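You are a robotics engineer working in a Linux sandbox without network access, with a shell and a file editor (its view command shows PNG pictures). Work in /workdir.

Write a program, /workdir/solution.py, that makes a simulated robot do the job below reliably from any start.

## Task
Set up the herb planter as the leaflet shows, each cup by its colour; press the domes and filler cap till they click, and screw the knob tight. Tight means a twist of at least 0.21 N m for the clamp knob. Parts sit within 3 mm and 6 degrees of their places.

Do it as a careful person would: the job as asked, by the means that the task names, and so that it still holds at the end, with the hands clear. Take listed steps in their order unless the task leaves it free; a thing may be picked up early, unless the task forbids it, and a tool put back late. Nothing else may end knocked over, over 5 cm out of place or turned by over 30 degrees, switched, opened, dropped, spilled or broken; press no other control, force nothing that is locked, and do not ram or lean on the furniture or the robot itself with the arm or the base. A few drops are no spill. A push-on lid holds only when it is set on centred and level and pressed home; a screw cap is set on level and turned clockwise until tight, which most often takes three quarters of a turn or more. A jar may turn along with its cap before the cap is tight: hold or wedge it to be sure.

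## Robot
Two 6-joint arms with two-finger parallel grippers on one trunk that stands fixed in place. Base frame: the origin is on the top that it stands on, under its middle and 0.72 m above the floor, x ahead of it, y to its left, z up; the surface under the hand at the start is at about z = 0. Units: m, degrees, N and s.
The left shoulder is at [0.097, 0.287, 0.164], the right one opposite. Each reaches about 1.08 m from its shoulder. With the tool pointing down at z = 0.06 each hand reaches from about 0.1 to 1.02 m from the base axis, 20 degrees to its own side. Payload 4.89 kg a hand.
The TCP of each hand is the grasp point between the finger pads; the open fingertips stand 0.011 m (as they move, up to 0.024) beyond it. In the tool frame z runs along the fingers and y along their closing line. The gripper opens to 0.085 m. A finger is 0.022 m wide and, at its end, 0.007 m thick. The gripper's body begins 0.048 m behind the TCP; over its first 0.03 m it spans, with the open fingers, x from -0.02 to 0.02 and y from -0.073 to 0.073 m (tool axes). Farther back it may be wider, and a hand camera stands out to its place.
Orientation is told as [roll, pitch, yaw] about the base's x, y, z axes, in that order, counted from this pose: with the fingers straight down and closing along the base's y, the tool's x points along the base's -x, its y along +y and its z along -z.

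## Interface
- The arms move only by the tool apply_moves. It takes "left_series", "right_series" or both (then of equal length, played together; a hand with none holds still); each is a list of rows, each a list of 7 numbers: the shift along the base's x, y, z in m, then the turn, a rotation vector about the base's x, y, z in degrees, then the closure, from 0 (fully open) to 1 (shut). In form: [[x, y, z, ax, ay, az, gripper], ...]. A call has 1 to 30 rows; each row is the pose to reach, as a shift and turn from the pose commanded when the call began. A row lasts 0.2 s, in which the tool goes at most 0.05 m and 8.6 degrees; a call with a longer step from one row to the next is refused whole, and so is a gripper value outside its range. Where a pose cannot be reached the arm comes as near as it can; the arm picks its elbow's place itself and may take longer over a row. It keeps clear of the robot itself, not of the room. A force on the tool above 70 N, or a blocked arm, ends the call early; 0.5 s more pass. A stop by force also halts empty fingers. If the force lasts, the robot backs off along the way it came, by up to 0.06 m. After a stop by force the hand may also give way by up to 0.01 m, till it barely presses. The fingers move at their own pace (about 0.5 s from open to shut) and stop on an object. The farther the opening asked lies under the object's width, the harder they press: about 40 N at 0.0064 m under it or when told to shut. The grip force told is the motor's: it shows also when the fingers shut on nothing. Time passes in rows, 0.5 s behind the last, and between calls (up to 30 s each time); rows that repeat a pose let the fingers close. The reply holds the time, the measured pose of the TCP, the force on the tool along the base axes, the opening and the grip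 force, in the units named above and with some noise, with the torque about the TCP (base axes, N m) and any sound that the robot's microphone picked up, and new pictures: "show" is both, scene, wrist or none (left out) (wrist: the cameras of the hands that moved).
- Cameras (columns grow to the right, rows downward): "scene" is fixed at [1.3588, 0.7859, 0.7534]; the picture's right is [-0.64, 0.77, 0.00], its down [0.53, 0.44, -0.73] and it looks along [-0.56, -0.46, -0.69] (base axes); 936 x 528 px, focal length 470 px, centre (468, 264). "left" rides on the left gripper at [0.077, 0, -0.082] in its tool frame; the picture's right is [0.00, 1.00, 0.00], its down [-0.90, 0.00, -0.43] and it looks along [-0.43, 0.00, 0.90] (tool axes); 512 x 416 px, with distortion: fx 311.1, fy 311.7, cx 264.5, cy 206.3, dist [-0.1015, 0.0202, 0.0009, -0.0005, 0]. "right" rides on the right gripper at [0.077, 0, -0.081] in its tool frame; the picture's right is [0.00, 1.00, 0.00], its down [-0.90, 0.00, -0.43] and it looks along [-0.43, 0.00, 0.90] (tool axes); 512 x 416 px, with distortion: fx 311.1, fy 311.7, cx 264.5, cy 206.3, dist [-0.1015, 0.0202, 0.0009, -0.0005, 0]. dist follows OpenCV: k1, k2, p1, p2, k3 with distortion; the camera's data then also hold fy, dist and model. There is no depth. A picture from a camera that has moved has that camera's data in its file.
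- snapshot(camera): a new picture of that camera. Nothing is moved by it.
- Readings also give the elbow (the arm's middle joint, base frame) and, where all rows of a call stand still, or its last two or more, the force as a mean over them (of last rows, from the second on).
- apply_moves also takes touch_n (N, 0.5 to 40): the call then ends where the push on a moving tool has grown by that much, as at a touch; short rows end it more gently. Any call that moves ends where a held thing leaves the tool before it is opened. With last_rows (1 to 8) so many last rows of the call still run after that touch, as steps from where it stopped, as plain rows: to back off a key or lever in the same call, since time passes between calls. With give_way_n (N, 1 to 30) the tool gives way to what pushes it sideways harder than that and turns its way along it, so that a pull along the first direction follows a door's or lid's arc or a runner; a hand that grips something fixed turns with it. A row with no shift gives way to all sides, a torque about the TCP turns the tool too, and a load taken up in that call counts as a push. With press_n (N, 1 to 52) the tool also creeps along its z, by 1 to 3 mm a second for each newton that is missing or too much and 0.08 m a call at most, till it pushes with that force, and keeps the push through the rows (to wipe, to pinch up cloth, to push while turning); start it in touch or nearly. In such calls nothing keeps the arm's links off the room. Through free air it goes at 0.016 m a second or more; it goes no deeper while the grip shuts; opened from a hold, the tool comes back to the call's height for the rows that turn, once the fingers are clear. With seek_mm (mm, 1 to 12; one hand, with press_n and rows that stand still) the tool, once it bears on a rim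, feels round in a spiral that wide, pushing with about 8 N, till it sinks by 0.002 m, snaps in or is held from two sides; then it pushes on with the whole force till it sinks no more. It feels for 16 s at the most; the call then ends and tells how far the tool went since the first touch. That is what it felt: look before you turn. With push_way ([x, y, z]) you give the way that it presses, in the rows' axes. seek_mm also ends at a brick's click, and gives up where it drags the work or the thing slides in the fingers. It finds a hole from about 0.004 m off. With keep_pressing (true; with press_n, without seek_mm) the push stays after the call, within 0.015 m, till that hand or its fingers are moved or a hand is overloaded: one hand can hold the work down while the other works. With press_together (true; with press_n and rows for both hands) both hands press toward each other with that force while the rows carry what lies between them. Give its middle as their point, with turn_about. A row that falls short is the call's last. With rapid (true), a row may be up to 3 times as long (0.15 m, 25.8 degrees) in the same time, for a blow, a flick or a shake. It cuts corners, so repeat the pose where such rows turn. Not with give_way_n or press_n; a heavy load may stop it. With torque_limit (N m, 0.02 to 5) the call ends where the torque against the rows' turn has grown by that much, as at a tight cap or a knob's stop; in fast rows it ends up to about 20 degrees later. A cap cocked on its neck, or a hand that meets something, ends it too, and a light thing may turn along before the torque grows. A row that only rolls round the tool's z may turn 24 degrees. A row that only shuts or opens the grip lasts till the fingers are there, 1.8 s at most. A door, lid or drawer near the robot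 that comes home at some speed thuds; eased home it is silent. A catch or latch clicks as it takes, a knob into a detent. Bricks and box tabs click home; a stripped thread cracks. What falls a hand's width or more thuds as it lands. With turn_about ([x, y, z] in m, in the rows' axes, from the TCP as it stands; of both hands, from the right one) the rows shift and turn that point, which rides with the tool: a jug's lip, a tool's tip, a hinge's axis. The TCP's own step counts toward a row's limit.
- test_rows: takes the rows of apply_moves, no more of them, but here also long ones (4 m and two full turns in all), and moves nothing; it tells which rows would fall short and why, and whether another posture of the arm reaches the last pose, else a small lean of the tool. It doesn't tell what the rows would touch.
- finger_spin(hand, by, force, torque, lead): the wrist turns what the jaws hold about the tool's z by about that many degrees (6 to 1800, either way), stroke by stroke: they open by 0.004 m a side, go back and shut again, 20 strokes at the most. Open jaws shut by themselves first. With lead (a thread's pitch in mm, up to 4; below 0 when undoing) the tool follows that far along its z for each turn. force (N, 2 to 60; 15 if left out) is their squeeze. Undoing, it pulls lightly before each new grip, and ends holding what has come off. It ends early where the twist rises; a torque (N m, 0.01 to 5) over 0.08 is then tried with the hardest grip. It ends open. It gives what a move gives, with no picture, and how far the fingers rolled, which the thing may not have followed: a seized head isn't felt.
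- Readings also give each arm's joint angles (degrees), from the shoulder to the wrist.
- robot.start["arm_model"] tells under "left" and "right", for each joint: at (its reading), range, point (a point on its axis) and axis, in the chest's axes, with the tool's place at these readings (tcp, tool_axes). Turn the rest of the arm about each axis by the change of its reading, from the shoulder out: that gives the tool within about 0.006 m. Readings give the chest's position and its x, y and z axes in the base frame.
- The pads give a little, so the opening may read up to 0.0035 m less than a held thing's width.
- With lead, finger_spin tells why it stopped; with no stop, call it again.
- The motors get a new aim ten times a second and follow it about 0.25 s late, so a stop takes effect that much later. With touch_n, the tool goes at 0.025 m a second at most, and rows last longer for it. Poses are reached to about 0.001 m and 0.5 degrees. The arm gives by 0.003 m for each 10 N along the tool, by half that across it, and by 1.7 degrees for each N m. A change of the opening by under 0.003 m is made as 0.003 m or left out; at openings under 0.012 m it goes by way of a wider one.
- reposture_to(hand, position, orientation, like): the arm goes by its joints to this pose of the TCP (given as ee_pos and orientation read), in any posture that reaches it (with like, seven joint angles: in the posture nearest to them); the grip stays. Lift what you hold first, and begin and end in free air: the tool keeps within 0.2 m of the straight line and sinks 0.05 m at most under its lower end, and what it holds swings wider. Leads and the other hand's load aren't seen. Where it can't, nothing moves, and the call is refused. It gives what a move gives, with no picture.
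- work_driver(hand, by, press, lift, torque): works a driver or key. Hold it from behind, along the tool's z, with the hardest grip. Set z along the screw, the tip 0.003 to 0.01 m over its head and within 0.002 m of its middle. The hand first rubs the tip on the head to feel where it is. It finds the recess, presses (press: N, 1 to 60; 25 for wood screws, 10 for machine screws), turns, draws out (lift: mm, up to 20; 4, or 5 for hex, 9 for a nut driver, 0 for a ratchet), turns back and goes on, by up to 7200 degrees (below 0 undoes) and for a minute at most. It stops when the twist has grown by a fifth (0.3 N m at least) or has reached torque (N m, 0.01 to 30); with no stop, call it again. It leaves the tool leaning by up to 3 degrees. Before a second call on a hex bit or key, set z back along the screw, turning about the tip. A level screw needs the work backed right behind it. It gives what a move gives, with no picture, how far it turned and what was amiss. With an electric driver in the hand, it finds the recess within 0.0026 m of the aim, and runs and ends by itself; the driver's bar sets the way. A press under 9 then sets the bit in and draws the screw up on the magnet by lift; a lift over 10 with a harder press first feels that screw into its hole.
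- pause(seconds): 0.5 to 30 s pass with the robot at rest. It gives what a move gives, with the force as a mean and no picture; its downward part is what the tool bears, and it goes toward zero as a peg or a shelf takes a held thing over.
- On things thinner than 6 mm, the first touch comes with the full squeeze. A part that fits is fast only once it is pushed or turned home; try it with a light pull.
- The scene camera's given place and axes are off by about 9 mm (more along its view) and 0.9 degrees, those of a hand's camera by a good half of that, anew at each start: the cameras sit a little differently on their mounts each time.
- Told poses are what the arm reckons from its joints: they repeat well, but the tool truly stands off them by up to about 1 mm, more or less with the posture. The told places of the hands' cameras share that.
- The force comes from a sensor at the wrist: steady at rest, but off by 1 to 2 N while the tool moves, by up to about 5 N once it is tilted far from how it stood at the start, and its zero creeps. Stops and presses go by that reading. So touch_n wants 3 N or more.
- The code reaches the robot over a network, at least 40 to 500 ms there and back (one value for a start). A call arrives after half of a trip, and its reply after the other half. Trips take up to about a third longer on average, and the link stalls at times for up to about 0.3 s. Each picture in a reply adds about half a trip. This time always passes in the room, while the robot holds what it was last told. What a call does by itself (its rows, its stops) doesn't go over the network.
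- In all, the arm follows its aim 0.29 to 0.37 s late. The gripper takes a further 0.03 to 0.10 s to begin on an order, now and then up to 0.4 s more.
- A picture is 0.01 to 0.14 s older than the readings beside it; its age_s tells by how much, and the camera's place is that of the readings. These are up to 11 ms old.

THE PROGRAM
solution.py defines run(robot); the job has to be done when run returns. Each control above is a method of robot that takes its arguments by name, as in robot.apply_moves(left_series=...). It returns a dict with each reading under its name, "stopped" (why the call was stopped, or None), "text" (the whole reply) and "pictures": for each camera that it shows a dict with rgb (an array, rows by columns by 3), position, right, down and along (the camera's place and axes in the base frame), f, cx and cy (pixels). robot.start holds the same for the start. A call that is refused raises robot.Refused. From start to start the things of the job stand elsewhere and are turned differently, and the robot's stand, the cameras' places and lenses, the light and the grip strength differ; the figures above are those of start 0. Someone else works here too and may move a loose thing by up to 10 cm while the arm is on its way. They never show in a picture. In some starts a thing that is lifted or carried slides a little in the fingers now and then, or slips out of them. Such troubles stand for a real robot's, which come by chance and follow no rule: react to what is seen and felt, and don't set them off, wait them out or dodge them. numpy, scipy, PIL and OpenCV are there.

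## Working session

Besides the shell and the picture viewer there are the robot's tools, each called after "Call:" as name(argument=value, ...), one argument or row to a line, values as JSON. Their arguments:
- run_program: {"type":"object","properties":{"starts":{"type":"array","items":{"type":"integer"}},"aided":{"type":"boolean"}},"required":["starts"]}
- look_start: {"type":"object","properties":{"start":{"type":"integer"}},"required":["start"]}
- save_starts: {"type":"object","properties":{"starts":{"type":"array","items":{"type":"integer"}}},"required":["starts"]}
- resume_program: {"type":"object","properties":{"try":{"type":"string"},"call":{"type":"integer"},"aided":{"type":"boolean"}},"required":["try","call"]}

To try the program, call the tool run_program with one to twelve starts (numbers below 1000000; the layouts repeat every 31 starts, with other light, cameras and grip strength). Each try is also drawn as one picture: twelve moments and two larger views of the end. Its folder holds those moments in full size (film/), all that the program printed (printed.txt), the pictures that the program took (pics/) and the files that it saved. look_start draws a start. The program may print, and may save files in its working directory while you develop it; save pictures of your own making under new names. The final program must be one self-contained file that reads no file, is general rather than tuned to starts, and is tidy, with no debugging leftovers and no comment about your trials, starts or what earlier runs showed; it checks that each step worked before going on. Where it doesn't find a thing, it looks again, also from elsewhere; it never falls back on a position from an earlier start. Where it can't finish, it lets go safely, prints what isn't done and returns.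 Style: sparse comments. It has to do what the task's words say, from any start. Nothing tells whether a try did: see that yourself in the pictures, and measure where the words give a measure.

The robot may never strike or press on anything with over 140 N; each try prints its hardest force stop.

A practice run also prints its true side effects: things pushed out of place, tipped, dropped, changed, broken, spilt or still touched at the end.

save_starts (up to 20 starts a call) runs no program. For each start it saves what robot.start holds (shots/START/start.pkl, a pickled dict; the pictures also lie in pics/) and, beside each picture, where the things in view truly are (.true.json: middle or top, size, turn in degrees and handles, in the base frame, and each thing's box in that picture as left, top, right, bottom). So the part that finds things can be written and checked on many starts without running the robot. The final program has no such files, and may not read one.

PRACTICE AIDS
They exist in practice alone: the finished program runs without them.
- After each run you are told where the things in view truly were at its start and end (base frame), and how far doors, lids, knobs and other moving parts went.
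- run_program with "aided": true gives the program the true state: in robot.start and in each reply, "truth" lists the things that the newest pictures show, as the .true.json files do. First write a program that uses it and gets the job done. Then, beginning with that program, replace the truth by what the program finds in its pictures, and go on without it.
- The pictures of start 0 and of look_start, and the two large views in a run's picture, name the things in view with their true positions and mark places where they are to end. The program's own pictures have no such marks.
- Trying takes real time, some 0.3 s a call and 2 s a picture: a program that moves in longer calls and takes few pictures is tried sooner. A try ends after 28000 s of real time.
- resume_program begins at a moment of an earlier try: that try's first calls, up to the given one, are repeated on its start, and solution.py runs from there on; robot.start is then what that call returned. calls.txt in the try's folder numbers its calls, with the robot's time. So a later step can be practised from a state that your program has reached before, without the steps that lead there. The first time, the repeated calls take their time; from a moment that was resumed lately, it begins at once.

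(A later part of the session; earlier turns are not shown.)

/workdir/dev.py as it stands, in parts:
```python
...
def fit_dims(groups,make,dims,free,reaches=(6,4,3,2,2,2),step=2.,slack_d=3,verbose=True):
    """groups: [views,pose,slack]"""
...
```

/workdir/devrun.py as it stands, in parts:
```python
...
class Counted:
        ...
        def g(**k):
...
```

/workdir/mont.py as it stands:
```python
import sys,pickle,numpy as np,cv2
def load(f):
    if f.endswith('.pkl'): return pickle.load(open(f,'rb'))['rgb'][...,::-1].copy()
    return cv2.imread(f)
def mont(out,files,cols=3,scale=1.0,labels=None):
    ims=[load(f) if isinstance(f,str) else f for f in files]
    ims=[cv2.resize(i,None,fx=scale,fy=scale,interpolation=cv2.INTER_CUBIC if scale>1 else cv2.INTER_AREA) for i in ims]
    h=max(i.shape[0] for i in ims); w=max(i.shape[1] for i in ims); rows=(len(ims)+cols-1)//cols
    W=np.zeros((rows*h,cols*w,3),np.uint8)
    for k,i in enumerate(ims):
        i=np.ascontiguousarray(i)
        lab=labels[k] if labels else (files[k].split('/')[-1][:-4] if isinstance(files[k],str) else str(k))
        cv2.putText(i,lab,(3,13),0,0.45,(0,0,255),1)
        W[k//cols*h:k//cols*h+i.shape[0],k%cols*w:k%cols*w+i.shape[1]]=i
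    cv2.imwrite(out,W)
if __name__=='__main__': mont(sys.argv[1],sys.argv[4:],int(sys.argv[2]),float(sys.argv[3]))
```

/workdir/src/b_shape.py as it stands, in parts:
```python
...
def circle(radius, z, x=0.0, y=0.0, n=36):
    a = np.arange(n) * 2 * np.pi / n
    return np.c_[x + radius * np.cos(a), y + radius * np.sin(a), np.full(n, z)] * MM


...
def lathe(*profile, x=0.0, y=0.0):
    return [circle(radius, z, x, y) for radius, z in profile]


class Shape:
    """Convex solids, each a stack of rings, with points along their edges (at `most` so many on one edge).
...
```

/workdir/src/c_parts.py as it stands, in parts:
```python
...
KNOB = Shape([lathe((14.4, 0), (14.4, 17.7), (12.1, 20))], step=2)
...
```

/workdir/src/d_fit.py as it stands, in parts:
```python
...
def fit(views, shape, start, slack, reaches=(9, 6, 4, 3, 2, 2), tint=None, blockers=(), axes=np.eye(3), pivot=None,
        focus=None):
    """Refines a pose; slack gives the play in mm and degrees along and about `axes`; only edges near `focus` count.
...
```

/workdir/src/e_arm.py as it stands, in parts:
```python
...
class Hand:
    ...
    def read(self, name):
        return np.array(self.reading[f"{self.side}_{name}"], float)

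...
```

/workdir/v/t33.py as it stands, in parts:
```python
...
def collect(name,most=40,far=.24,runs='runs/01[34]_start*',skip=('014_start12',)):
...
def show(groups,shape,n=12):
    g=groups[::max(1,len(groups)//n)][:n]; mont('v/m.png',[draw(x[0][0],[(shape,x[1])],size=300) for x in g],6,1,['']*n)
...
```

```bash
cd /workdir && W=190 ./lg.sh 015_start5 17 70; echo; W=190 ./lg.sh 015_start7 17 70; cat lg.sh zk.py lk.py
```

```text
123 241s ==== STEP 17 lamp cpu 50
125 245s track lamp 0.45 [(array([ 25.4, -26.8,  -5.1]), 0, 0.28)]
125 245s sight lamp [ 0.3  0.  -0.2] tilt 10 score 0.45
127 248s sight lamp [-0.3  0.3  0.1] tilt 10 score 0.52
130 255s grip lamp tilt 10 direct True w 24.1/24.0 [-0.3  0.6 -0.1] [ 0.   0.3 -0.3] 38.9
133 262s hold lamp [-0.2 -0.   0.4] -0.7 0.63 [-0.3 -0.1  0.7] -0.9 0.63
133 262s anchor deck [ 0.  -0.2 -0.1] 0.08 0.81
133 262s host post [-0.1  0.7 -0. ] 0.06 0.76
136 265s hold lamp [-0.2  0.1  0.1] -0.1 0.66 [-0.2  0.1  0.1] -0.2 0.65
136 265s anchor deck [-0.1  0.1 -0.1] 0.00 0.82
136 265s host post [0. 0. 0.] 0.00 0.00
139 274s stopped touch
139 274s down lamp left -0.4 [-0.4 -0.3] [ 0.6 -0.3 -0.2] [ 0.   0.2 -0. ] 38.9
142 277s confirm lamp [ 1.2  0.6 -0.7] tilt 2.3 yaw -0.6 0.57
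142 277s ==== STEP 18 knob cpu 52
144 281s sight knob [-1.   0.1  0.5] tilt 17 score 0.69
146 285s sight knob [ 0.5 -0.6  0.2] tilt 18 score 0.75
150 295s grip knob tilt 12 direct False w 0.0/28.8 [-0.1 -0.3  0.7] [ 1.  -0.3 -0.5] 31.6
150 295s MISHAP Mishap the knob isn't gripped well
154 300s track knob 0.03 [(array([-23. ,  81.5,  -5.3]), 0, 0.75)]
154 300s sight knob [-23.   81.5  -5.3] tilt 0 score 0.75
156 304s sight knob [ 0.1 -0.2 -0. ] tilt 0 score 0.77
159 313s grip knob tilt 30 direct False w 30.0/28.8 [-0.2 -0.2 -0.5] [-0.1  0.7 -0.7] 38.4
160 315s resting [122, 133, 121, 134, 24]
162 319s hold knob [-0.  0.  0.] 0.0 0.62 [-0.3  0.   0.4] -0.2 0.64
164 323s stopped touch
164 323s aside knob [760.  629.9   0. ] tilt 0 tool 30 [ 0.6 -0.6 -0. ]
168 328s sight knob [-0.3 -0.2  0.1] tilt 0 score 0.69
170 331s sight knob [-0. -0.  0.] tilt 0 score 0.78
175 340s grip knob tilt 0 direct True w 29.1/28.8 [-1.6 -0.6 -1.3] [ 0.4 -0.8  0.1] 38.9
178 346s hold knob [0.1 0.  0.1] 0.0 0.56 [-0.3  0.1  0.6] -0.4 0.57
178 346s anchor deck [-0.2  0.2 -0.3] -0.06 0.88
178 346s host post [ 0.5 -0.6  0. ] 0.00 0.39
181 349s hold knob [-0.2 -0.  -0.1] -0.0 0.59 [-0.6 -0.1  0.3] -0.6 0.62
181 349s anchor deck [ 0.2  0.  -0.2] -0.01 0.87
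181 349s host post [0. 0. 0.] 0.00 0.00
183 352s stopped touch
183 352s down knob left 12.2 [0.3 0.2] [-0.2 -0.3 -0.1] [ 0.  0. -0.] 38.5
184 373s heard: thud
184 373s spin left 9.6 the grip shut on nothing | heard: thud fingers rolled: 200.0 strokes: 2 stopped: the grip shut on nothing 0.0 [ 3. 11. -1.] [ 0.7 -0.1 -0.8] 28.2 {'stopped': 'the grip
186 374s gripped 0.0 [ 3. 13. -2.] [ 0.8 -0.1 -0.7]
188 381s twist 0.25 None  [ 0.  -0.1 15.1] [ 2. -2.  0.] [-0.2 -0.2 -0.5]
191 383s gripped 0.0 [-1.  6. -1.] [ 0.4  0.1 -0.1]
193 384s twist 0.35 stopped in row 4 (left hand): the held thing left the tool; the commanded pose is now the measured one stopped in row 4 (left hand): the held thing left the tool; the com
198 388s confirm knob [-0.  0.  0.] tilt 0.1 yaw 0.0 0.13
202 393s anchor deck [ 0.2 -0.2 -0.2] 0.07 0.88
202 393s host post [0. 0. 0.] 0.00 0.00
202 393s confirm knob [ 0.  0. -0.] tilt 0.1 yaw -0.0 0.20
202 393s track knob 0.08 [(array([ -83. ,  -44.9, -217.7]), 0, 0.75)]
202 393s MISHAP Mishap the knob isn't on its seat
205 401s sight knob [0.4 1.6 0. ] tilt 0 score 0.84
207 406s sight knob [-0.  -0.1  0. ] tilt 0 score 0.86
210 415s grip knob tilt 15 direct False w 30.0/28.8 [-0.3 -0.6  0.5] [ 0.5  0.1 -0.5] 39.0
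211 416s resting [6]
213 422s hold knob [-0.2  0.1 -0.2] -0.0 0.33 [-0.7 -0.2 -0.6] -0.2 0.53
213 422s hold search knob [-0.7 -0.2 -0.6] -0.2 0.53
215 426s stopped touch
215 426s aside knob [685.  154.9   0. ] tilt 0 tool 15 [ 0.4 -0.2  0.6]
219 432s sight knob [-0.2 -0.4 -0.6] tilt 0 score 0.72
221 434s sight knob [0.1 0.2 0. ] tilt 0 score 0.74
224 441s grip knob tilt 0 direct True w 30.0/28.8 [-0.2  0.1 -0. ] [ 0.4 -0.1 -0.3] 38.9
227 447s hold knob [-0.2  0.  -0.1] -0.0 0.22 [-1.1  0.  -0.4] -0.9 0.54
227 447s hold search knob [-1.1  0.  -0.4] -0.9 0.54
227 447s anchor deck [ 0.1  0.1 -0. ] -0.03 0.84
227 447s host post [ 1.6  0.7 -0. ] -0.00 0.45
230 450s hold knob [0.1 0.1 0.1] 0.0 0.45 [0.1 0.2 0.2] -0.1 0.48
230 450s hold search knob [-7.4  0.3 15.8] -22.5 0.52
230 450s anchor deck [-0.   0.2 -0.1] -0.03 0.80
230 450s host post [0. 0. 0.] 0.00 0.00
235 456s stopped touch

104 198s ==== STEP 17 lamp cpu 32
106 202s sight lamp [ 0.8 -0.4 -0.3] tilt 0 score 0.79
108 205s sight lamp [0.  0.5 0.1] tilt 0 score 0.69
111 211s grip lamp tilt 0 direct True w 23.9/24.0 [-0.2  0.2  0.2] [0.2 0.1 0. ] 30.1
114 218s hold lamp [0.2 0.3 0.2] -0.4 0.72 [0.3 0.3 0.2] -0.4 0.71
114 218s anchor deck [-0.4 -0.3  0. ] 0.05 0.81
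114 218s host post [ 0.4  1.2 -0. ] -0.06 0.77
117 221s hold lamp [-0.4  0.1 -0.1] -0.0 0.70 [-0.5  0.1  0. ] -0.0 0.69
117 221s anchor deck [ 0.4  0.7 -0.1] 0.01 0.88
117 221s host post [0. 0. 0.] 0.00 0.00
122 232s stopped touch
122 232s down lamp left -0.1 [0.5 0.2] [0.3 0.3 1.2] [-0.1  0.1  0. ] 29.8
125 234s confirm lamp [ 0.6  0.2 -0.6] tilt 1.2 yaw -0.3 0.56
125 234s ==== STEP 18 knob cpu 34
127 238s sight knob [-0.9  0.4  0. ] tilt 0 score 0.65
129 241s sight knob [0.1 0.  0. ] tilt 0 score 0.68
132 249s grip knob tilt 15 direct False w 29.7/28.8 [ 0.1 -0.3  0.2] [0.7 0.1 0.7] 29.9
133 251s resting [6]
135 255s hold knob [-0.7 -0.  -0.5] -0.1 0.51 [-1.5  0.   0.1] 0.1 0.72
137 259s stopped touch
137 259s aside knob [710. 655.   0.] tilt 0 tool 15 [0.4 0.2 0.7]
141 264s sight knob [ 0.2 -0.4 -0.7] tilt 0 score 0.70
143 266s sight knob [ 0.1  0.2 -0. ] tilt 0 score 0.80
146 273s grip knob tilt 0 direct True w 29.9/28.8 [ 0.5 -0.2 -0.3] [0.6 0.6 0.4] 29.8
149 279s hold knob [-0.1  0.   0. ] -0.0 0.48 [-0.6  0.   1. ] -0.4 0.55
149 279s hold search knob [-1.1 -0.1 -0.9] -15.4 0.59
149 279s anchor deck [ 0.  -0.7 -0.2] -0.07 0.84
149 279s host post [ 0.3  0.1 -0. ] -0.00 0.19
152 282s hold knob [-0.1 -0.   0. ] -0.0 0.55 [-0.6  0.   0.8] -0.1 0.59
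152 282s anchor deck [ 0.  -0.  -0.1] -0.08 0.85
152 282s host post [0. 0. 0.] 0.00 0.00
154 285s stopped touch
154 285s down knob left 12.0 [0.1 0.2] [0.4 0.3 0.7] [-0.  0.  0.] 29.6
155 304s heard: thud
155 304s spin left 8.4 the grip shut on nothing | heard: thud fingers rolled: 60.0 strokes: 1 stopped: the grip shut on nothing 0.0 [0. 1. 3.] [ 0.1 -0.1  0.3] 44.4 {'stopped': 'the grip shu
157 305s gripped 0.0 [-3.  1.  3.] [0.1 0.1 0.3]
159 312s twist 0.25 None  [-0.   0.1 15.1] [-5.  2.  2.] [0.4 0.3 0.2]
162 314s gripped 0.0 [-5.  4.  3.] [0.5 0.3 0.2]
164 321s twist 0.35 None  [ 0.1  0.1 14.7] [-6.  4.  1.] [0.4 0.5 0.3]
169 325s confirm knob [-0.1 -0.  -0. ] tilt 0.4 yaw -0.0 0.11
173 329s anchor deck [-0.   0.5 -0.1] 0.11 0.90
173 329s host post [0. 0. 0.] 0.00 0.00
173 329s confirm knob [-0. -0. -0.] tilt 0.4 yaw -0.0 0.18
173 329s track knob 0.09 []
173 329s MISHAP Mishap the knob isn't on its seat
180 342s look_for knob [(array([0.5, 0.4, 0.1]), np.float64(0.8156779989138437))]
182 346s sight knob [ 0.6 -0.5 -0.3] tilt 8 score 0.66
184 351s sight knob [-0.   0.3 -0.8] tilt 10 score 0.68
186 357s stopped touch
193 367s MISHAP Mishap something is in the way of the knob
196 372s sight knob [ 0.3 -0.2 -0.6] tilt 10 score 0.76
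198 377s sight knob [-0.2  0.1  0.2] tilt 10 score 0.73
201 386s grip knob tilt 32 direct False w 29.9/28.8 [-0.3  0.3  0. ] [ 1.1 -0.2  0. ] 29.4
202 387s resting [6]
202 387s via 0 False
202 387s via -15 False
202 387s via -35 True
205 398s hold knob [-0.  0.  0.] 0.0 0.31 [-0.9  0.2 -0.2] 0.6 0.43
205 398s hold search knob [-15.4   0.2  -1.2] -103.7 0.56
207 402s stopped touch
207 402s aside knob [685. 630.   0.] tilt 0 tool 23 [ 0.4 -0.2  2.7]
211 408s sight knob [ 0.9 -0.1 -2.7] tilt 0 score 0.85
213 411s sight knob [-0.4 -0.1  0.1] tilt 0 score 0.81
216 418s grip knob tilt 0 direct True w 29.9/28.8 [ 0.  -0.1  0.3] [0.5 0.5 0.4] 29.4
219 424s hold knob [-0.1  0.  -0. ] -0.0 0.19 [-1.1  0.1 -1.2] -0.5 0.55
219 424s anchor deck [-0.6  0.2 -0.1] -0.03 0.86
219 424s host post [-0.1 -0.4  0. ] 0.00 0.33
222 426s hold knob [0.1 0.  0.1] 0.0 0.55 [ 0.6  0.1 -0.4] 0.0 0.58
222 426s anchor deck [-0.1 -0.1 -0.1] -0.00 0.84
222 426s host post [0. 0. 0.] 0.00 0.00
#!/bin/bash
# lg.sh run from_step [max lines]
awk -v k="$2" '/==== STEP/{ if ($5>=k) on=1 } on' /workdir/runs/$1/log.txt | cut -c1-${W:-170} | head -${3:-80}
# zk.py SIZE COLS run:n1,n2:names[:pad]  crop about the first named thing's low end, raw and overlaid
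exec(open('lk.py').read().split("if __name__")[0])
ims=[];lab=[]; size=int(sys.argv[1])
for a in sys.argv[3:]:
    run,ns,names,*o=a.split(':'); names=names.split(','); half=int(o[0]) if o else 45
    for n in ns.split(','):
        n=min(looks(run),key=lambda k:abs(k-int(n))); v,W,T,held=load_look(run,n)
        t=held[0] if held and held[0].name==names[0] else min(W.all(names[0]),key=lambda t:np.linalg.norm(v.project(t.middle)-v.centre))
        c=v.project(t.pose([0,0,0.005])); lo=np.clip(c-half,0,np.array([512,416])-2*half).astype(int); z=size/(2*half)
        im=cv2.resize(v.rgb[lo[1]:lo[1]+2*half,lo[0]:lo[0]+2*half,::-1],None,fx=z,fy=z,interpolation=cv2.INTER_CUBIC); im=np.uint8(255*(im/255)**.7)
        ov=im.copy()
        for x in W.things:
            if x.name in names:
                i,q=x.shape.visible(x.pose.local(v.pose.p))
                for p in (v.project(x.pose(x.shape.points[i]))-lo+.5)*z-.5:
                    if abs(p).max()<2000: cv2.circle(ov,(int(p[0]*16),int(p[1]*16)),16,(255,255,0) if x is t else (255,0,255),-1,cv2.LINE_AA,4)
        ims+=[ov] if len(o)>1 else [im,ov]; lab+=[f'{run[-7:]} {n}']*(1 if len(o)>1 else 2)
mont('v/m.png',ims,int(sys.argv[2]),1,lab)
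exec(open('dev.py').read())
def load_look(run,n):
    d=pickle.load(open(f'runs/{run}/looks/{n:03d}.pkl','rb')); s=d['state']
    v=View(d['pic'],Pose(*s['mount']),s['grey']); T=Pose(d['ee'],d['R']); v.cover(fingers(d['w']).silhouette(v,T),4)
    W=World(np.array([.06,.42,.164])); W.edges=s['edges']
    for nm,p,R,sc,home in s['things']:
        t=Thing(SEATED_DECK if nm=='deck' and home else KINDS[nm],Pose(p,R),sc); t.home=home; W.things.append(t)
    held=None
    if s['held']: held=(W.things[s['held'][0]],Pose(*s['held'][1])); held[0].pose=T@held[1]
    return v,W,T,held
def looks(run): return sorted(int(os.path.basename(f)[:-4]) for f in glob.glob(f'runs/{run}/looks/*.pkl'))
if __name__=='__main__':
    ims=[];lab=[]; zoom=float(sys.argv[1]); cols=int(sys.argv[2])
    for a in sys.argv[3:]:
        run,ns,*names=a.split(':')
        for n in ns.split(','):
            n=min(looks(run),key=lambda k:abs(k-int(n))); v,W,T,held=load_look(run,n)
            items=[(t.shape,t.pose) for t in W.things if (t.name in names[0].split(',') if names else True) and v.shows(t.pose(t.shape.outline)).mean()>.05]
            ims.append(draw(v,items,zoom=zoom,crop=False)); lab.append(f'{run[-7:]} {n}')
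    mont('v/m.png',ims,cols,1,lab)
```

```bash
cd /workdir && cat v/t33.py dev.py; python -c "
import pickle
m=pickle.load(open('arm_model.pkl','rb'));print(m['left']['range'])"; W=200 ./lg.sh 015_start26 18 50
```

```text
exec(open('lk.py').read().split("if __name__")[0])
def collect(name,most=40,far=.24,runs='runs/01[34]_start*',skip=('014_start12',)):
    groups=[]
    for run in [os.path.basename(d) for d in sorted(glob.glob(runs))]:
        if run in skip: continue
        ns=[n for n in looks(run) if n>32]; k=0
        for n,n2 in zip(ns,ns[1:]):
            s=pickle.load(open(f'runs/{run}/looks/{n:03d}.pkl','rb')); st=s['state']; pic=s['pic']
            ts=[t for t in st['things'] if t[0]==name]
            h=st['held'] and st['things'][st['held'][0]][0]==name
            if not ts or k>=6: continue
            P=Pose(s['ee'],s['R'])@Pose(*st['held'][1]) if h else Pose(ts[0][1],ts[0][2])
            if ts[0][4] or np.linalg.norm(P.p-pic['position'])>far or angle_between(P.p-pic['position'],pic['along'])>28: continue
            v=load_look(run,n)[0]; K=KINDS[name]
            P2,sc=fit([v],K.shape,P,[1,1,.5,2,2,2],(6,4,3,2),K.edge_tint)
            if sc>.38: groups.append([[v],P2,[.6,.6,.4,1,1,1] if h else [1,1,.2]+([0,0,0] if P.tilt<5 else [1,1,3])]); k+=1
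    return groups[:most]
def show(groups,shape,n=12):
    g=groups[::max(1,len(groups)//n)][:n]; mont('v/m.png',[draw(x[0][0],[(shape,x[1])],size=300) for x in g],6,1,['']*n)
if __name__=='__main__':
    groups=collect('cap'); print(len(groups))
    def make(d): return Shape([lathe((d['r0'],0),(d['r1'],3),(d['r2'],6),(d['r2']+.01,d['z'])),lathe((d['R'],d['z']),(d['R'],d['t']-1.2),(d['R']-1.2,d['t']))],step=2)
    dims=dict(r0=8.2,r1=10,r2=10.5,z=9.8,R=13.9,t=24.2)
    r=fit_dims(groups,make,dims,list(dims),verbose=False); print({k:round(float(x),2) for k,x in r.items()}); show(groups,make(r))
import glob,pickle,json,sys,os
for f in sorted(glob.glob('/workdir/src/*.py')): exec(compile(open(f).read(),f,'exec'))
def note(*a): print(*a)
from mont import mont,load
np.set_printoptions(precision=4,suppress=True,linewidth=160)
def rough_mask(v):
    m=np.ones(v.clear.shape,np.uint8)
    cv2.fillPoly(m,[np.array([[0,416],[0,385],[50,362],[100,295],[135,272],[150,310],[85,416]]),np.array([[512,416],[512,385],[460,345],[405,275],[375,275],[365,310],[430,416]])],0)
    m[:2]=0;m[-2:]=0;m[:,:2]=0;m[:,-2:]=0
    v.clear=m; return v
def V(f,mount=None): return rough_mask(View(pickle.load(open(f,'rb')),mount))
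def draw(v,items,zoom=3,crop=True,pad=12,size=None):
    im=v.rgb[...,::-1].astype(np.uint8); uvs=[]
    for shape,pose in items:
        i,o=shape.visible(pose.local(v.pose.p)); uvs.append((v.project(pose(shape.points[i])),o))
    al=np.vstack([u for u,o in uvs]) if uvs else None
    if crop:
        lo=np.clip(al.min(0)-pad,0,np.array(im.shape[1::-1])-20).astype(int); hi=np.clip(al.max(0)+pad,lo+20,im.shape[1::-1]).astype(int)
    else: lo=np.zeros(2,int); hi=np.array(im.shape[1::-1])
    if size: zoom=size/max(hi-lo)
    im=cv2.resize(im[lo[1]:hi[1],lo[0]:hi[0]],None,fx=zoom,fy=zoom,interpolation=cv2.INTER_CUBIC)
    for uv,o in uvs:
        for p,q in zip((uv-lo+.5)*zoom-.5,o): cv2.circle(im,(int(p[0]*16),int(p[1]*16)),12,(255,255,0) if q else (255,0,255),-1,cv2.LINE_AA,4)
    return im
def ortho(v,pose,z,xr,yr,res=.25):
    xs=np.arange(xr[0],xr[1],res); ys=np.arange(yr[1],yr[0],-res)
    P=np.stack([*np.meshgrid(xs,ys),np.full((len(ys),len(xs)),z)],-1)*MM
    im=sample(v.rgb,v.project(pose(P)))[...,::-1].clip(0,255).astype(np.uint8).copy()
    for x in range(int(np.ceil(xr[0]/10))*10,int(xr[1]),10):
        u=int((x-xr[0])/res); cv2.line(im,(u,0),(u,6),(0,255,255)); 
        if x%20==0: cv2.putText(im,str(x),(u-10,28),0,.4,(0,255,255))
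    for y in range(int(np.ceil(yr[0]/10))*10,int(yr[1]),10):
        u=int((yr[1]-y)/res); cv2.line(im,(0,u),(6,u),(0,255,255)); cv2.putText(im,str(y),(8,u+4),0,.4,(0,255,255))
    return im
def fit_dims(groups,make,dims,free,reaches=(6,4,3,2,2,2),step=2.,slack_d=3,verbose=True):
    """groups: [views,pose,slack]"""
    from scipy.optimize import least_squares
    dims=dict(dims); orig=Shape.counts
    for reach in reaches:
        Shape.counts=staticmethod(orig); keep={}
        def rec(l): keep[len(l)]=orig(l); return keep[len(l)]
        Shape.counts=staticmethod(rec); sh=make(dims); 
        Shape.counts=staticmethod(lambda l:keep[len(l)])
        ms=[[(v,match_edges(v,sh,g[1],reach)) for v in g[0]] for g in groups]
        n=len(free); cache={}
        def mk(x):
            k=tuple(x[:n])
            if k not in cache: cache[k]=make({**dims,**{f:dims[f]+x[i]*1000 for i,f in enumerate(free)}})
            return cache[k]
        def ps(x,j): return Pose(groups[j][1].p).nudged(x[n+6*j:n+6*j+6])@Pose(R=groups[j][1].R)
        def misses(x):
            s=mk(x); return np.concatenate([edge_misses(v,s,ps(x,j),m) for j,mm in enumerate(ms) for v,m in mm if m])
        w=np.concatenate([m[3] for mm in ms for v,m in mm if m])
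        sl=np.r_[np.full(n,slack_d*MM),np.concatenate([np.r_[np.array(g[2][:3])*MM,np.radians(g[2][3:])]+1e-7 for g in groups])]
        x=solve(misses,w,sl,np.zeros(len(sl)),.45*reach); r=misses(x)
        for j,g in enumerate(groups): g[1]=ps(x,j)
        for i,f in enumerate(free): dims[f]+=x[i]*1000
    Shape.counts=staticmethod(orig)
    if verbose:
        print({k:round(float(v),2) for k,v in dims.items()},'med',np.median(np.abs(r[w>0])).round(2),'found',(w>0).mean().round(2))
        for g in groups: print('   ',g[1].p,round(g[1].yaw,2),round(g[1].tilt,2))
    return dims
STARTS=list(range(32))+[34,42]
def raw(s): return pickle.load(open(glob.glob(f'/workdir/runs/0[01][089]_start{s}/survey.pkl')[0],'rb'))
def truth(s):
    out=[]
    for f in glob.glob(f'/workdir/shots/{s%31}/**/*.true.json',recursive=True):
        for t in json.load(open(f))['things']:
            if not any(o['centre']==t['centre'] for o in out): out.append(t)
    return out
def old_mask(v):
    m=np.ones(v.clear.shape,np.uint8)
    cv2.fillPoly(m,[np.array([[0,416],[0,290],[50,290],[120,235],[165,235],[175,290],[135,385],[380,385],[350,290],[355,235],[400,235],[470,300],[512,300],[512,416]])],0)
    m[:2]=0;m[-2:]=0;m[:,:2]=0;m[:,-2:]=0
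    v.clear=m; return v
def survey(s):
    d=raw(s); m=Pose(*pickle.load(open('/workdir/mounts.pkl','rb'))[s]); vs=[]
    for p in d['pics']:
        v=View(p,m); v.cover(fingers(p['w']).silhouette(v,Pose(p['ee'],p['R'])),4); vs.append(v)
    g=table_grey(vs)
    for v in vs: v.grey=g
    return vs
NAMES={'planter tank':('tank',TANK),'water pump':('pump',PUMP),'planter deck':('deck',DECK),'seed pellet':('pellet',PELLET),'level stick':('stick',STICK),'lamp post':('post',POST),'grow lamp':('lamp',LAMP),'clear dome':('dome',DOME),**{c+' pod cup':(c,CUP) for c in CUP_HOLES}}
def true_pose(t):
    if t['name'] not in NAMES or t['tilt']>2: return None
    R=about_z(t['yaw']); off={'planter tank':-17,'grow lamp':47}.get(t['name'],0)
    return Pose(np.array([*t['centre'][:2],t['foot_top_z'][0]])+R@[0,off*MM,0],R)
[[-170.0, 170.0], [-95.0, 112.0], [0.0, 0.0], [2.0, 164.0], [-66.0, 273.0], [-170.0, 170.0], [-175.0, 175.0]]
118 252s ==== STEP 18 knob cpu 35
120 256s sight knob [-0.2  0.2 -0. ] tilt 0 score 0.69
122 259s sight knob [-0.3 -0.1  0. ] tilt 0 score 0.69
125 267s grip knob tilt 0 direct True w 29.9/28.8 [-0.   0.1 -0.2] [0.  0.2 0.2] 39.8
128 273s hold knob [-0.4  0.1 -0.3] -0.0 0.59 [-0.9  0.2  0. ] -0.0 0.64
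128 273s anchor deck [-0.1  0.4 -0. ] -0.01 0.82
128 273s host post [ 0.3 -1.4 -0. ] -0.01 0.57
131 277s hold knob [-0.   0.1  0.1] 0.0 0.57 [-0.3  0.2  0.4] 0.9 0.63
131 277s anchor deck [ 0.  -0.4  0.1] -0.05 0.86
131 277s host post [0. 0. 0.] 0.00 0.00
133 280s stopped touch
133 280s down knob left 12.1 [0.1 0.6] [0.  0.1 0.2] [-0. -0. -0.] 39.9
134 310s spin left 10.7 None | fingers rolled: 360.0 strokes: 4 0.0449 [ 5.  2. -1.] [ 0.3 -0.3 -0.1] -11.8 {'stopped': None, 'time_s': 309.9, 'fingers rolled': 360.0, 'strokes': 4}
136 340s spin left 9.0 None | fingers rolled: 360.0 strokes: 4 0.0449 [ 2. -1. -1.] [ 0.  -0.1  0.1] -10.8 {'stopped': None, 'time_s': 340.2, 'fingers rolled': 360.0, 'strokes': 4}
138 371s spin left 7.8 None | fingers rolled: 360.0 strokes: 4 0.0449 [ 7. -4. -2.] [-0.1 -0.5  0. ] -10.6 {'stopped': None, 'time_s': 371.4, 'fingers rolled': 360.0, 'strokes': 4}
140 402s spin left 6.3 None | fingers rolled: 360.0 strokes: 4 0.0449 [15. -5.  0.] [-0.4 -1.   0. ] -9.6 {'stopped': None, 'time_s': 402.3, 'fingers rolled': 360.0, 'strokes': 4}
142 434s spin left 5.1 None | fingers rolled: 360.0 strokes: 4 0.0449 [ 4. -4.  0.] [-0.1 -0.2  0.3] -9.7 {'stopped': None, 'time_s': 434.1, 'fingers rolled': 360.0, 'strokes': 4}
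144 466s spin left 3.4 None | fingers rolled: 360.0 strokes: 4 0.0449 [  1. -10.  -1.] [-0.5 -0.2  0.5] -9.8 {'stopped': None, 'time_s': 465.6, 'fingers rolled': 360.0, 'strokes': 4}
146 492s spin left 3.5 the twist at the wrist rose to the torque asked for | fingers rolled: 146.0 strokes: 4 stopped: the twist at the wrist rose to the torque asked for 0.0452 [ 3. -6.  0.] [-0.4 -0
148 493s gripped 0.0292 [-9. -4.  1.] [0.2 0.6 1. ]
150 496s twist 0.25 stopped in row 6 (left hand): the torque grew by the amount asked; the commanded pose is now the measured one stopped in row 6 (left hand): the torque grew by the amount asked; the
153 499s gripped 0.0292 [ 0. -4.  1.] [0.1 0.  0.3]
155 503s twist 0.35 stopped in row 11 (left hand): the torque grew by the amount asked; the commanded pose is now the measured one stopped in row 11 (left hand): the torque grew by the amount asked; t
160 508s confirm knob [ 0.2 -0.6  0. ] tilt 0.2 yaw -0.0 0.51
161 510s END cpu 38
```

```bash
cd /workdir && python zk.py 300 6 015_start5:156,170,178,181,185:knob,post,lamp:50 015_start7:143,149,152,156:knob,post,lamp:50
```

```text
(no output)
```

View /workdir/v/m.png

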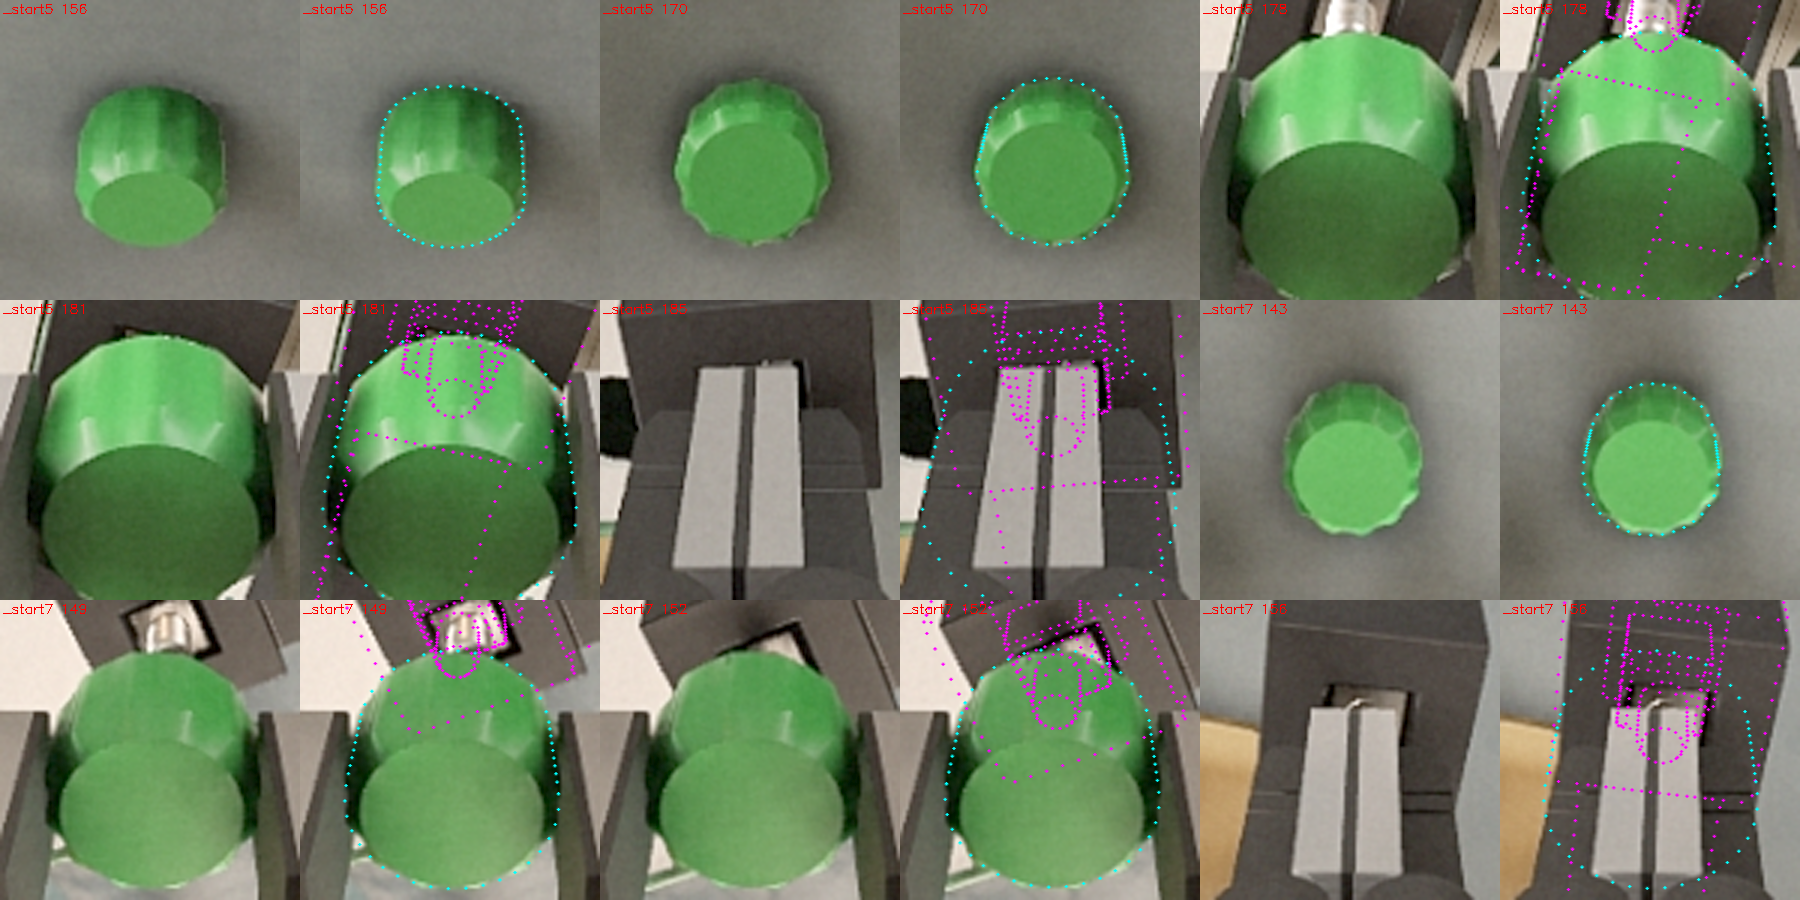

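```bash
cd /workdir && cat > v/t40.py <<'E'
exec(open('v/t33.py').read().split("if __name__=='__main__':\n    groups")[0])
groups=collect('knob',40,runs='runs/015_start*'); print(len(groups))
def make(d): return Shape([lathe((d['r0'],0),(d['R'],d['z']),(d['r'],d['t']))],[circle(d['r'],d['t'])],step=2)
dims=dict(r0=14.8,R=14.8,z=17,r=12.1,t=20)
r=fit_dims(groups,make,dims,list(dims),verbose=False); print({k:round(float(x),2) for k,x in r.items()}); show(groups,make(r))
print([round(float(fit(g[0],make(r),g[1],[1,1,1,2,2,2],(3,2),'lime')[1]),2) for g in groups])
print([round(float(fit(g[0],KNOB,g[1],[1,1,1,2,2,2],(3,2),'lime')[1]),2) for g in groups])
E
python v/t40.py
```

```text
26
{'r0': 14.33, 'R': 14.99, 'z': 15.18, 'r': 12.06, 't': 19.97}
[0.68, 0.63, 0.6, 0.76, 0.66, 0.73, 0.77, 0.76, 0.7, 0.62, 0.64, 0.65, 0.73, 0.75, 0.68, 0.81, 0.77, 0.76, 0.76, 0.73, 0.8, 0.73, 0.68, 0.68, 0.5, 0.42]
[0.66, 0.64, 0.53, 0.67, 0.63, 0.67, 0.65, 0.63, 0.73, 0.46, 0.59, 0.52, 0.63, 0.6, 0.64, 0.72, 0.62, 0.67, 0.62, 0.59, 0.67, 0.73, 0.48, 0.53, 0.57, 0.58]
```

View /workdir/v/m.png

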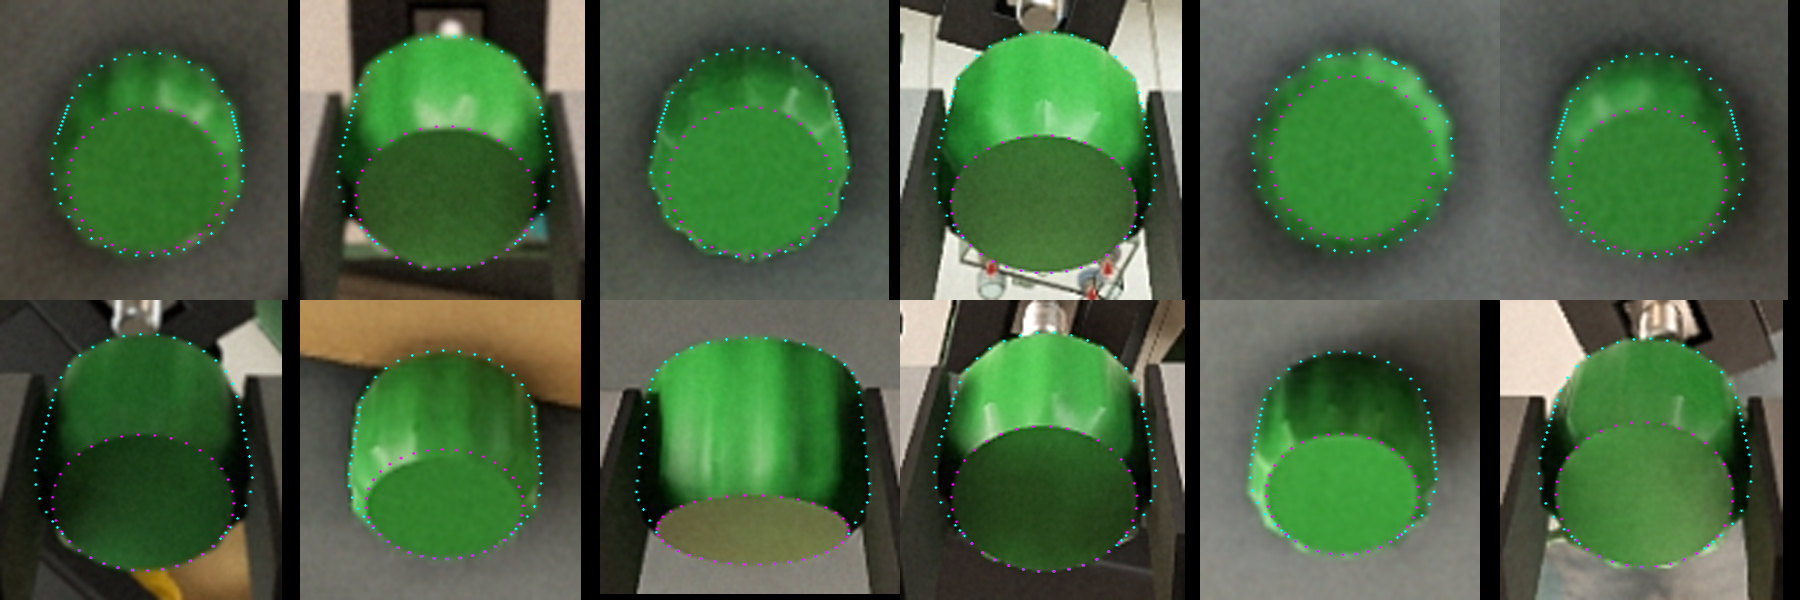

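```bash
cd /workdir && for s in 13 19 26 12; do echo == $s; W=150 ./lg.sh 015_start$s 16 200 | grep -E "STEP|host|down|confirm|MISH|resting|spin" | head -24; done
```

```text
== 13
76 173s ==== STEP 16 post cpu 35
86 193s host tank [-0.1  0.3 -0. ] -0.00 0.64
91 207s down post left 0.2 [ 0.1 -0.2] [-0.2  0.1  0.5] [0. 0. 0.] 42.0
94 210s confirm post [-0.4  0.4  0.1] tilt 0.4 yaw -0.1 0.85
94 210s ==== STEP 17 lamp cpu 37
105 235s host post [ 0.1  0.8 -0. ] -0.01 0.75
108 239s host post [0. 0. 0.] 0.00 0.00
111 249s down lamp left -0.3 [-0.4  0.4] [ 0.1 -0.2  0.6] [-0.   0.1  0. ] 41.4
114 253s confirm lamp [ 0.5  0.6 -0.3] tilt 0.3 yaw -0.2 0.44
114 253s ==== STEP 18 knob cpu 38
122 273s resting [6]
135 298s MISHAP Mishap the knob isn't gripped well
147 322s host post [ 0.3  0.5 -0. ] -0.00 0.45
150 326s host post [0. 0. 0.] 0.00 0.00
152 330s down knob left 11.8 [-0.2  0. ] [ 0.1 -0.4  0.6] [0. 0. 0.] 42.0
153 352s spin left 8.6 the grip shut on nothing | heard: thud fingers rolled: 280.0 strokes: 2 stopped: the grip shut on nothing 0.0 [8. 4. 1.] [ 0.2 
167 376s confirm knob [ 0. -0.  0.] tilt 0.4 yaw -0.0 0.14
171 382s host post [0. 0. 0.] 0.00 0.00
171 382s confirm knob [-0.3 -0.2 -0. ] tilt 0.4 yaw 0.0 0.24
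171 382s MISHAP Mishap the knob isn't on its seat
174 391s MISHAP NoWay 
177 400s MISHAP NoWay 
180 410s MISHAP NoWay 
183 419s MISHAP NoWay 
== 19
76 165s ==== STEP 16 post cpu 48
87 186s host tank [0. 0. 0.] 0.00 0.00
92 199s down post left -0.1 [ 0.7 -0.1] [0.9 0.3 0.9] [-0.  -0.1  0. ] 30.7
95 202s confirm post [0.3 0.1 0. ] tilt 0.5 yaw 0.1 0.71
95 202s ==== STEP 17 lamp cpu 49
105 222s host post [0. 0. 0.] 0.00 0.00
108 226s host post [0. 0. 0.] 0.00 0.00
113 238s down lamp left 0.4 [-0.1  0.4] [0.2 0.2 0.8] [ 0.  0. -0.] 30.6
116 241s confirm lamp [ 1.  -0.6 -1.2] tilt 1.4 yaw -0.6 0.24
120 245s host post [ 0.7 -1.4 -0. ] -0.00 0.41
120 245s confirm lamp [ 1.8 -1.5 -1.1] tilt 2.8 yaw 0.0 0.53
120 245s ==== STEP 18 knob cpu 51
128 265s resting [116, 124, 128, 27]
145 297s host post [ 1.2  0.  -0. ] 0.02 0.36
145 297s MISHAP Mishap the knob has slid in the fingers
146 300s resting []
146 300s MISHAP NoWay 
147 302s resting []
147 302s MISHAP NoWay 
148 305s resting []
148 305s MISHAP NoWay 
149 308s resting []
149 308s MISHAP NoWay 
150 310s resting []
== 26
79 175s ==== STEP 16 post cpu 32
89 194s host tank [-0.4  0.1 -0. ] 0.00 0.75
97 212s down post left -0.1 [0.5 0.1] [0.1 0.1 0.3] [ 0.  0. -0.] 39.9
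100 215s confirm post [-0.3 -0.3  0.3] tilt 0.4 yaw -0.0 0.75
100 215s ==== STEP 17 lamp cpu 34
110 237s host post [-0.2  0.2  0. ] -0.01 0.70
113 240s host post [0. 0. 0.] 0.00 0.00
115 249s down lamp left -0.8 [-0.2  0.2] [ 0.1 -0.4  0.6] [ 0.1  0.  -0. ] 39.9
118 252s confirm lamp [ 0.2 -0.2 -0.7] tilt 0.5 yaw 0.3 0.44
118 252s ==== STEP 18 knob cpu 35
128 273s host post [ 0.3 -1.4 -0. ] -0.01 0.57
131 277s host post [0. 0. 0.] 0.00 0.00
133 280s down knob left 12.1 [0.1 0.6] [0.  0.1 0.2] [-0. -0. -0.] 39.9
134 310s spin left 10.7 None | fingers rolled: 360.0 strokes: 4 0.0449 [ 5.  2. -1.] [ 0.3 -0.3 -0.1] -11.8 {'stopped': None, 'time_s': 309.9, 'finger
136 340s spin left 9.0 None | fingers rolled: 360.0 strokes: 4 0.0449 [ 2. -1. -1.] [ 0.  -0.1  0.1] -10.8 {'stopped': None, 'time_s': 340.2, 'fingers
138 371s spin left 7.8 None | fingers rolled: 360.0 strokes: 4 0.0449 [ 7. -4. -2.] [-0.1 -0.5  0. ] -10.6 {'stopped': None, 'time_s': 371.4, 'fingers
140 402s spin left 6.3 None | fingers rolled: 360.0 strokes: 4 0.0449 [15. -5.  0.] [-0.4 -1.   0. ] -9.6 {'stopped': None, 'time_s': 402.3, 'fingers 
142 434s spin left 5.1 None | fingers rolled: 360.0 strokes: 4 0.0449 [ 4. -4.  0.] [-0.1 -0.2  0.3] -9.7 {'stopped': None, 'time_s': 434.1, 'fingers 
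144 466s spin left 3.4 None | fingers rolled: 360.0 strokes: 4 0.0449 [  1. -10.  -1.] [-0.5 -0.2  0.5] -9.8 {'stopped': None, 'time_s': 465.6, 'finge
146 492s spin left 3.5 the twist at the wrist rose to the torque asked for | fingers rolled: 146.0 strokes: 4 stopped: the twist at the wrist rose to 
160 508s confirm knob [ 0.2 -0.6  0. ] tilt 0.2 yaw -0.0 0.51
== 12
109 231s ==== STEP 16 post cpu 38
119 252s host tank [-0.1 -0.3 -0. ] -0.00 0.73
126 267s down post left 0.3 [-0.5 -0.1] [-0.3  0.5  0.4] [ 0.   0.1 -0. ] 38.9
129 270s confirm post [-0.8  0.2  0.4] tilt 0.2 yaw -0.2 0.72
129 270s ==== STEP 17 lamp cpu 39
142 297s host post [0. 0. 0.] 0.00 0.00
145 300s host post [0. 0. 0.] 0.00 0.00
147 308s down lamp left 0.3 [-0.5 -0.1] [ 0.6 -0.5  0.9] [0.1 0.1 0. ] 39.1
150 311s confirm lamp [ 2.  -1.1 -1.7] tilt 2.7 yaw -0.1 0.75
150 311s ==== STEP 18 knob cpu 41
161 336s host post [ 0.7  0.9 -0. ] -0.00 0.31
164 339s host post [0. 0. 0.] 0.00 0.00
166 343s down knob left 12.6 [-0.1  0.2] [ 0.4 -0.4  0.9] [ 0.1  0.1 -0. ] 39.1
167 363s spin left 13.3 None | fingers rolled: 360.0 strokes: 3 0.0451 [-3.  4. -1.] [ 0.3  0.2 -0.3] -32.8 {'stopped': None, 'time_s': 362.9, 'finger
169 393s spin left 13.6 None | fingers rolled: 360.0 strokes: 4 0.0444 [ 0. 11. -1.] [ 0.8 -0.1 -0.3] -32.9 {'stopped': None, 'time_s': 392.9, 'finger
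171 422s spin left 12.8 None | fingers rolled: 360.0 strokes: 4 0.0444 [1. 5. 0.] [ 0.4 -0.1 -0.3] -32.4 {'stopped': None, 'time_s': 422.5, 'fingers r
173 452s spin left 12.0 None | fingers rolled: 360.0 strokes: 4 0.0444 [-6.  6. -1.] [ 0.5  0.3 -0.2] -31.9 {'stopped': None, 'time_s': 452.4, 'finger
175 484s spin left 11.0 None | fingers rolled: 360.0 strokes: 4 0.0444 [-3.  9.  1.] [0.7 0.1 0.3] -31.6 {'stopped': None, 'time_s': 483.5, 'fingers r
177 514s spin left 10.1 None | fingers rolled: 360.0 strokes: 4 0.0444 [-2.  5. -1.] [0.4 0.  0.1] -31.6 {'stopped': None, 'time_s': 514.4, 'fingers r
179 544s spin left 9.2 None | fingers rolled: 360.0 strokes: 4 0.0444 [-3.  5.  0.] [0.5 0.  0. ] -31.0 {'stopped': None, 'time_s': 544.4, 'fingers ro
181 570s spin left 8.8 the twist at the wrist rose to the torque asked for | fingers rolled: 127.0 strokes: 4 stopped: the twist at the wrist rose to 
195 584s confirm knob [0.3 0.  0.1] tilt 0.0 yaw 0.0 0.23
199 589s host post [0. 0. 0.] 0.00 0.00
199 589s confirm knob [ 0.7 -1.6  0. ] tilt 0.2 yaw 0.0 0.49
```

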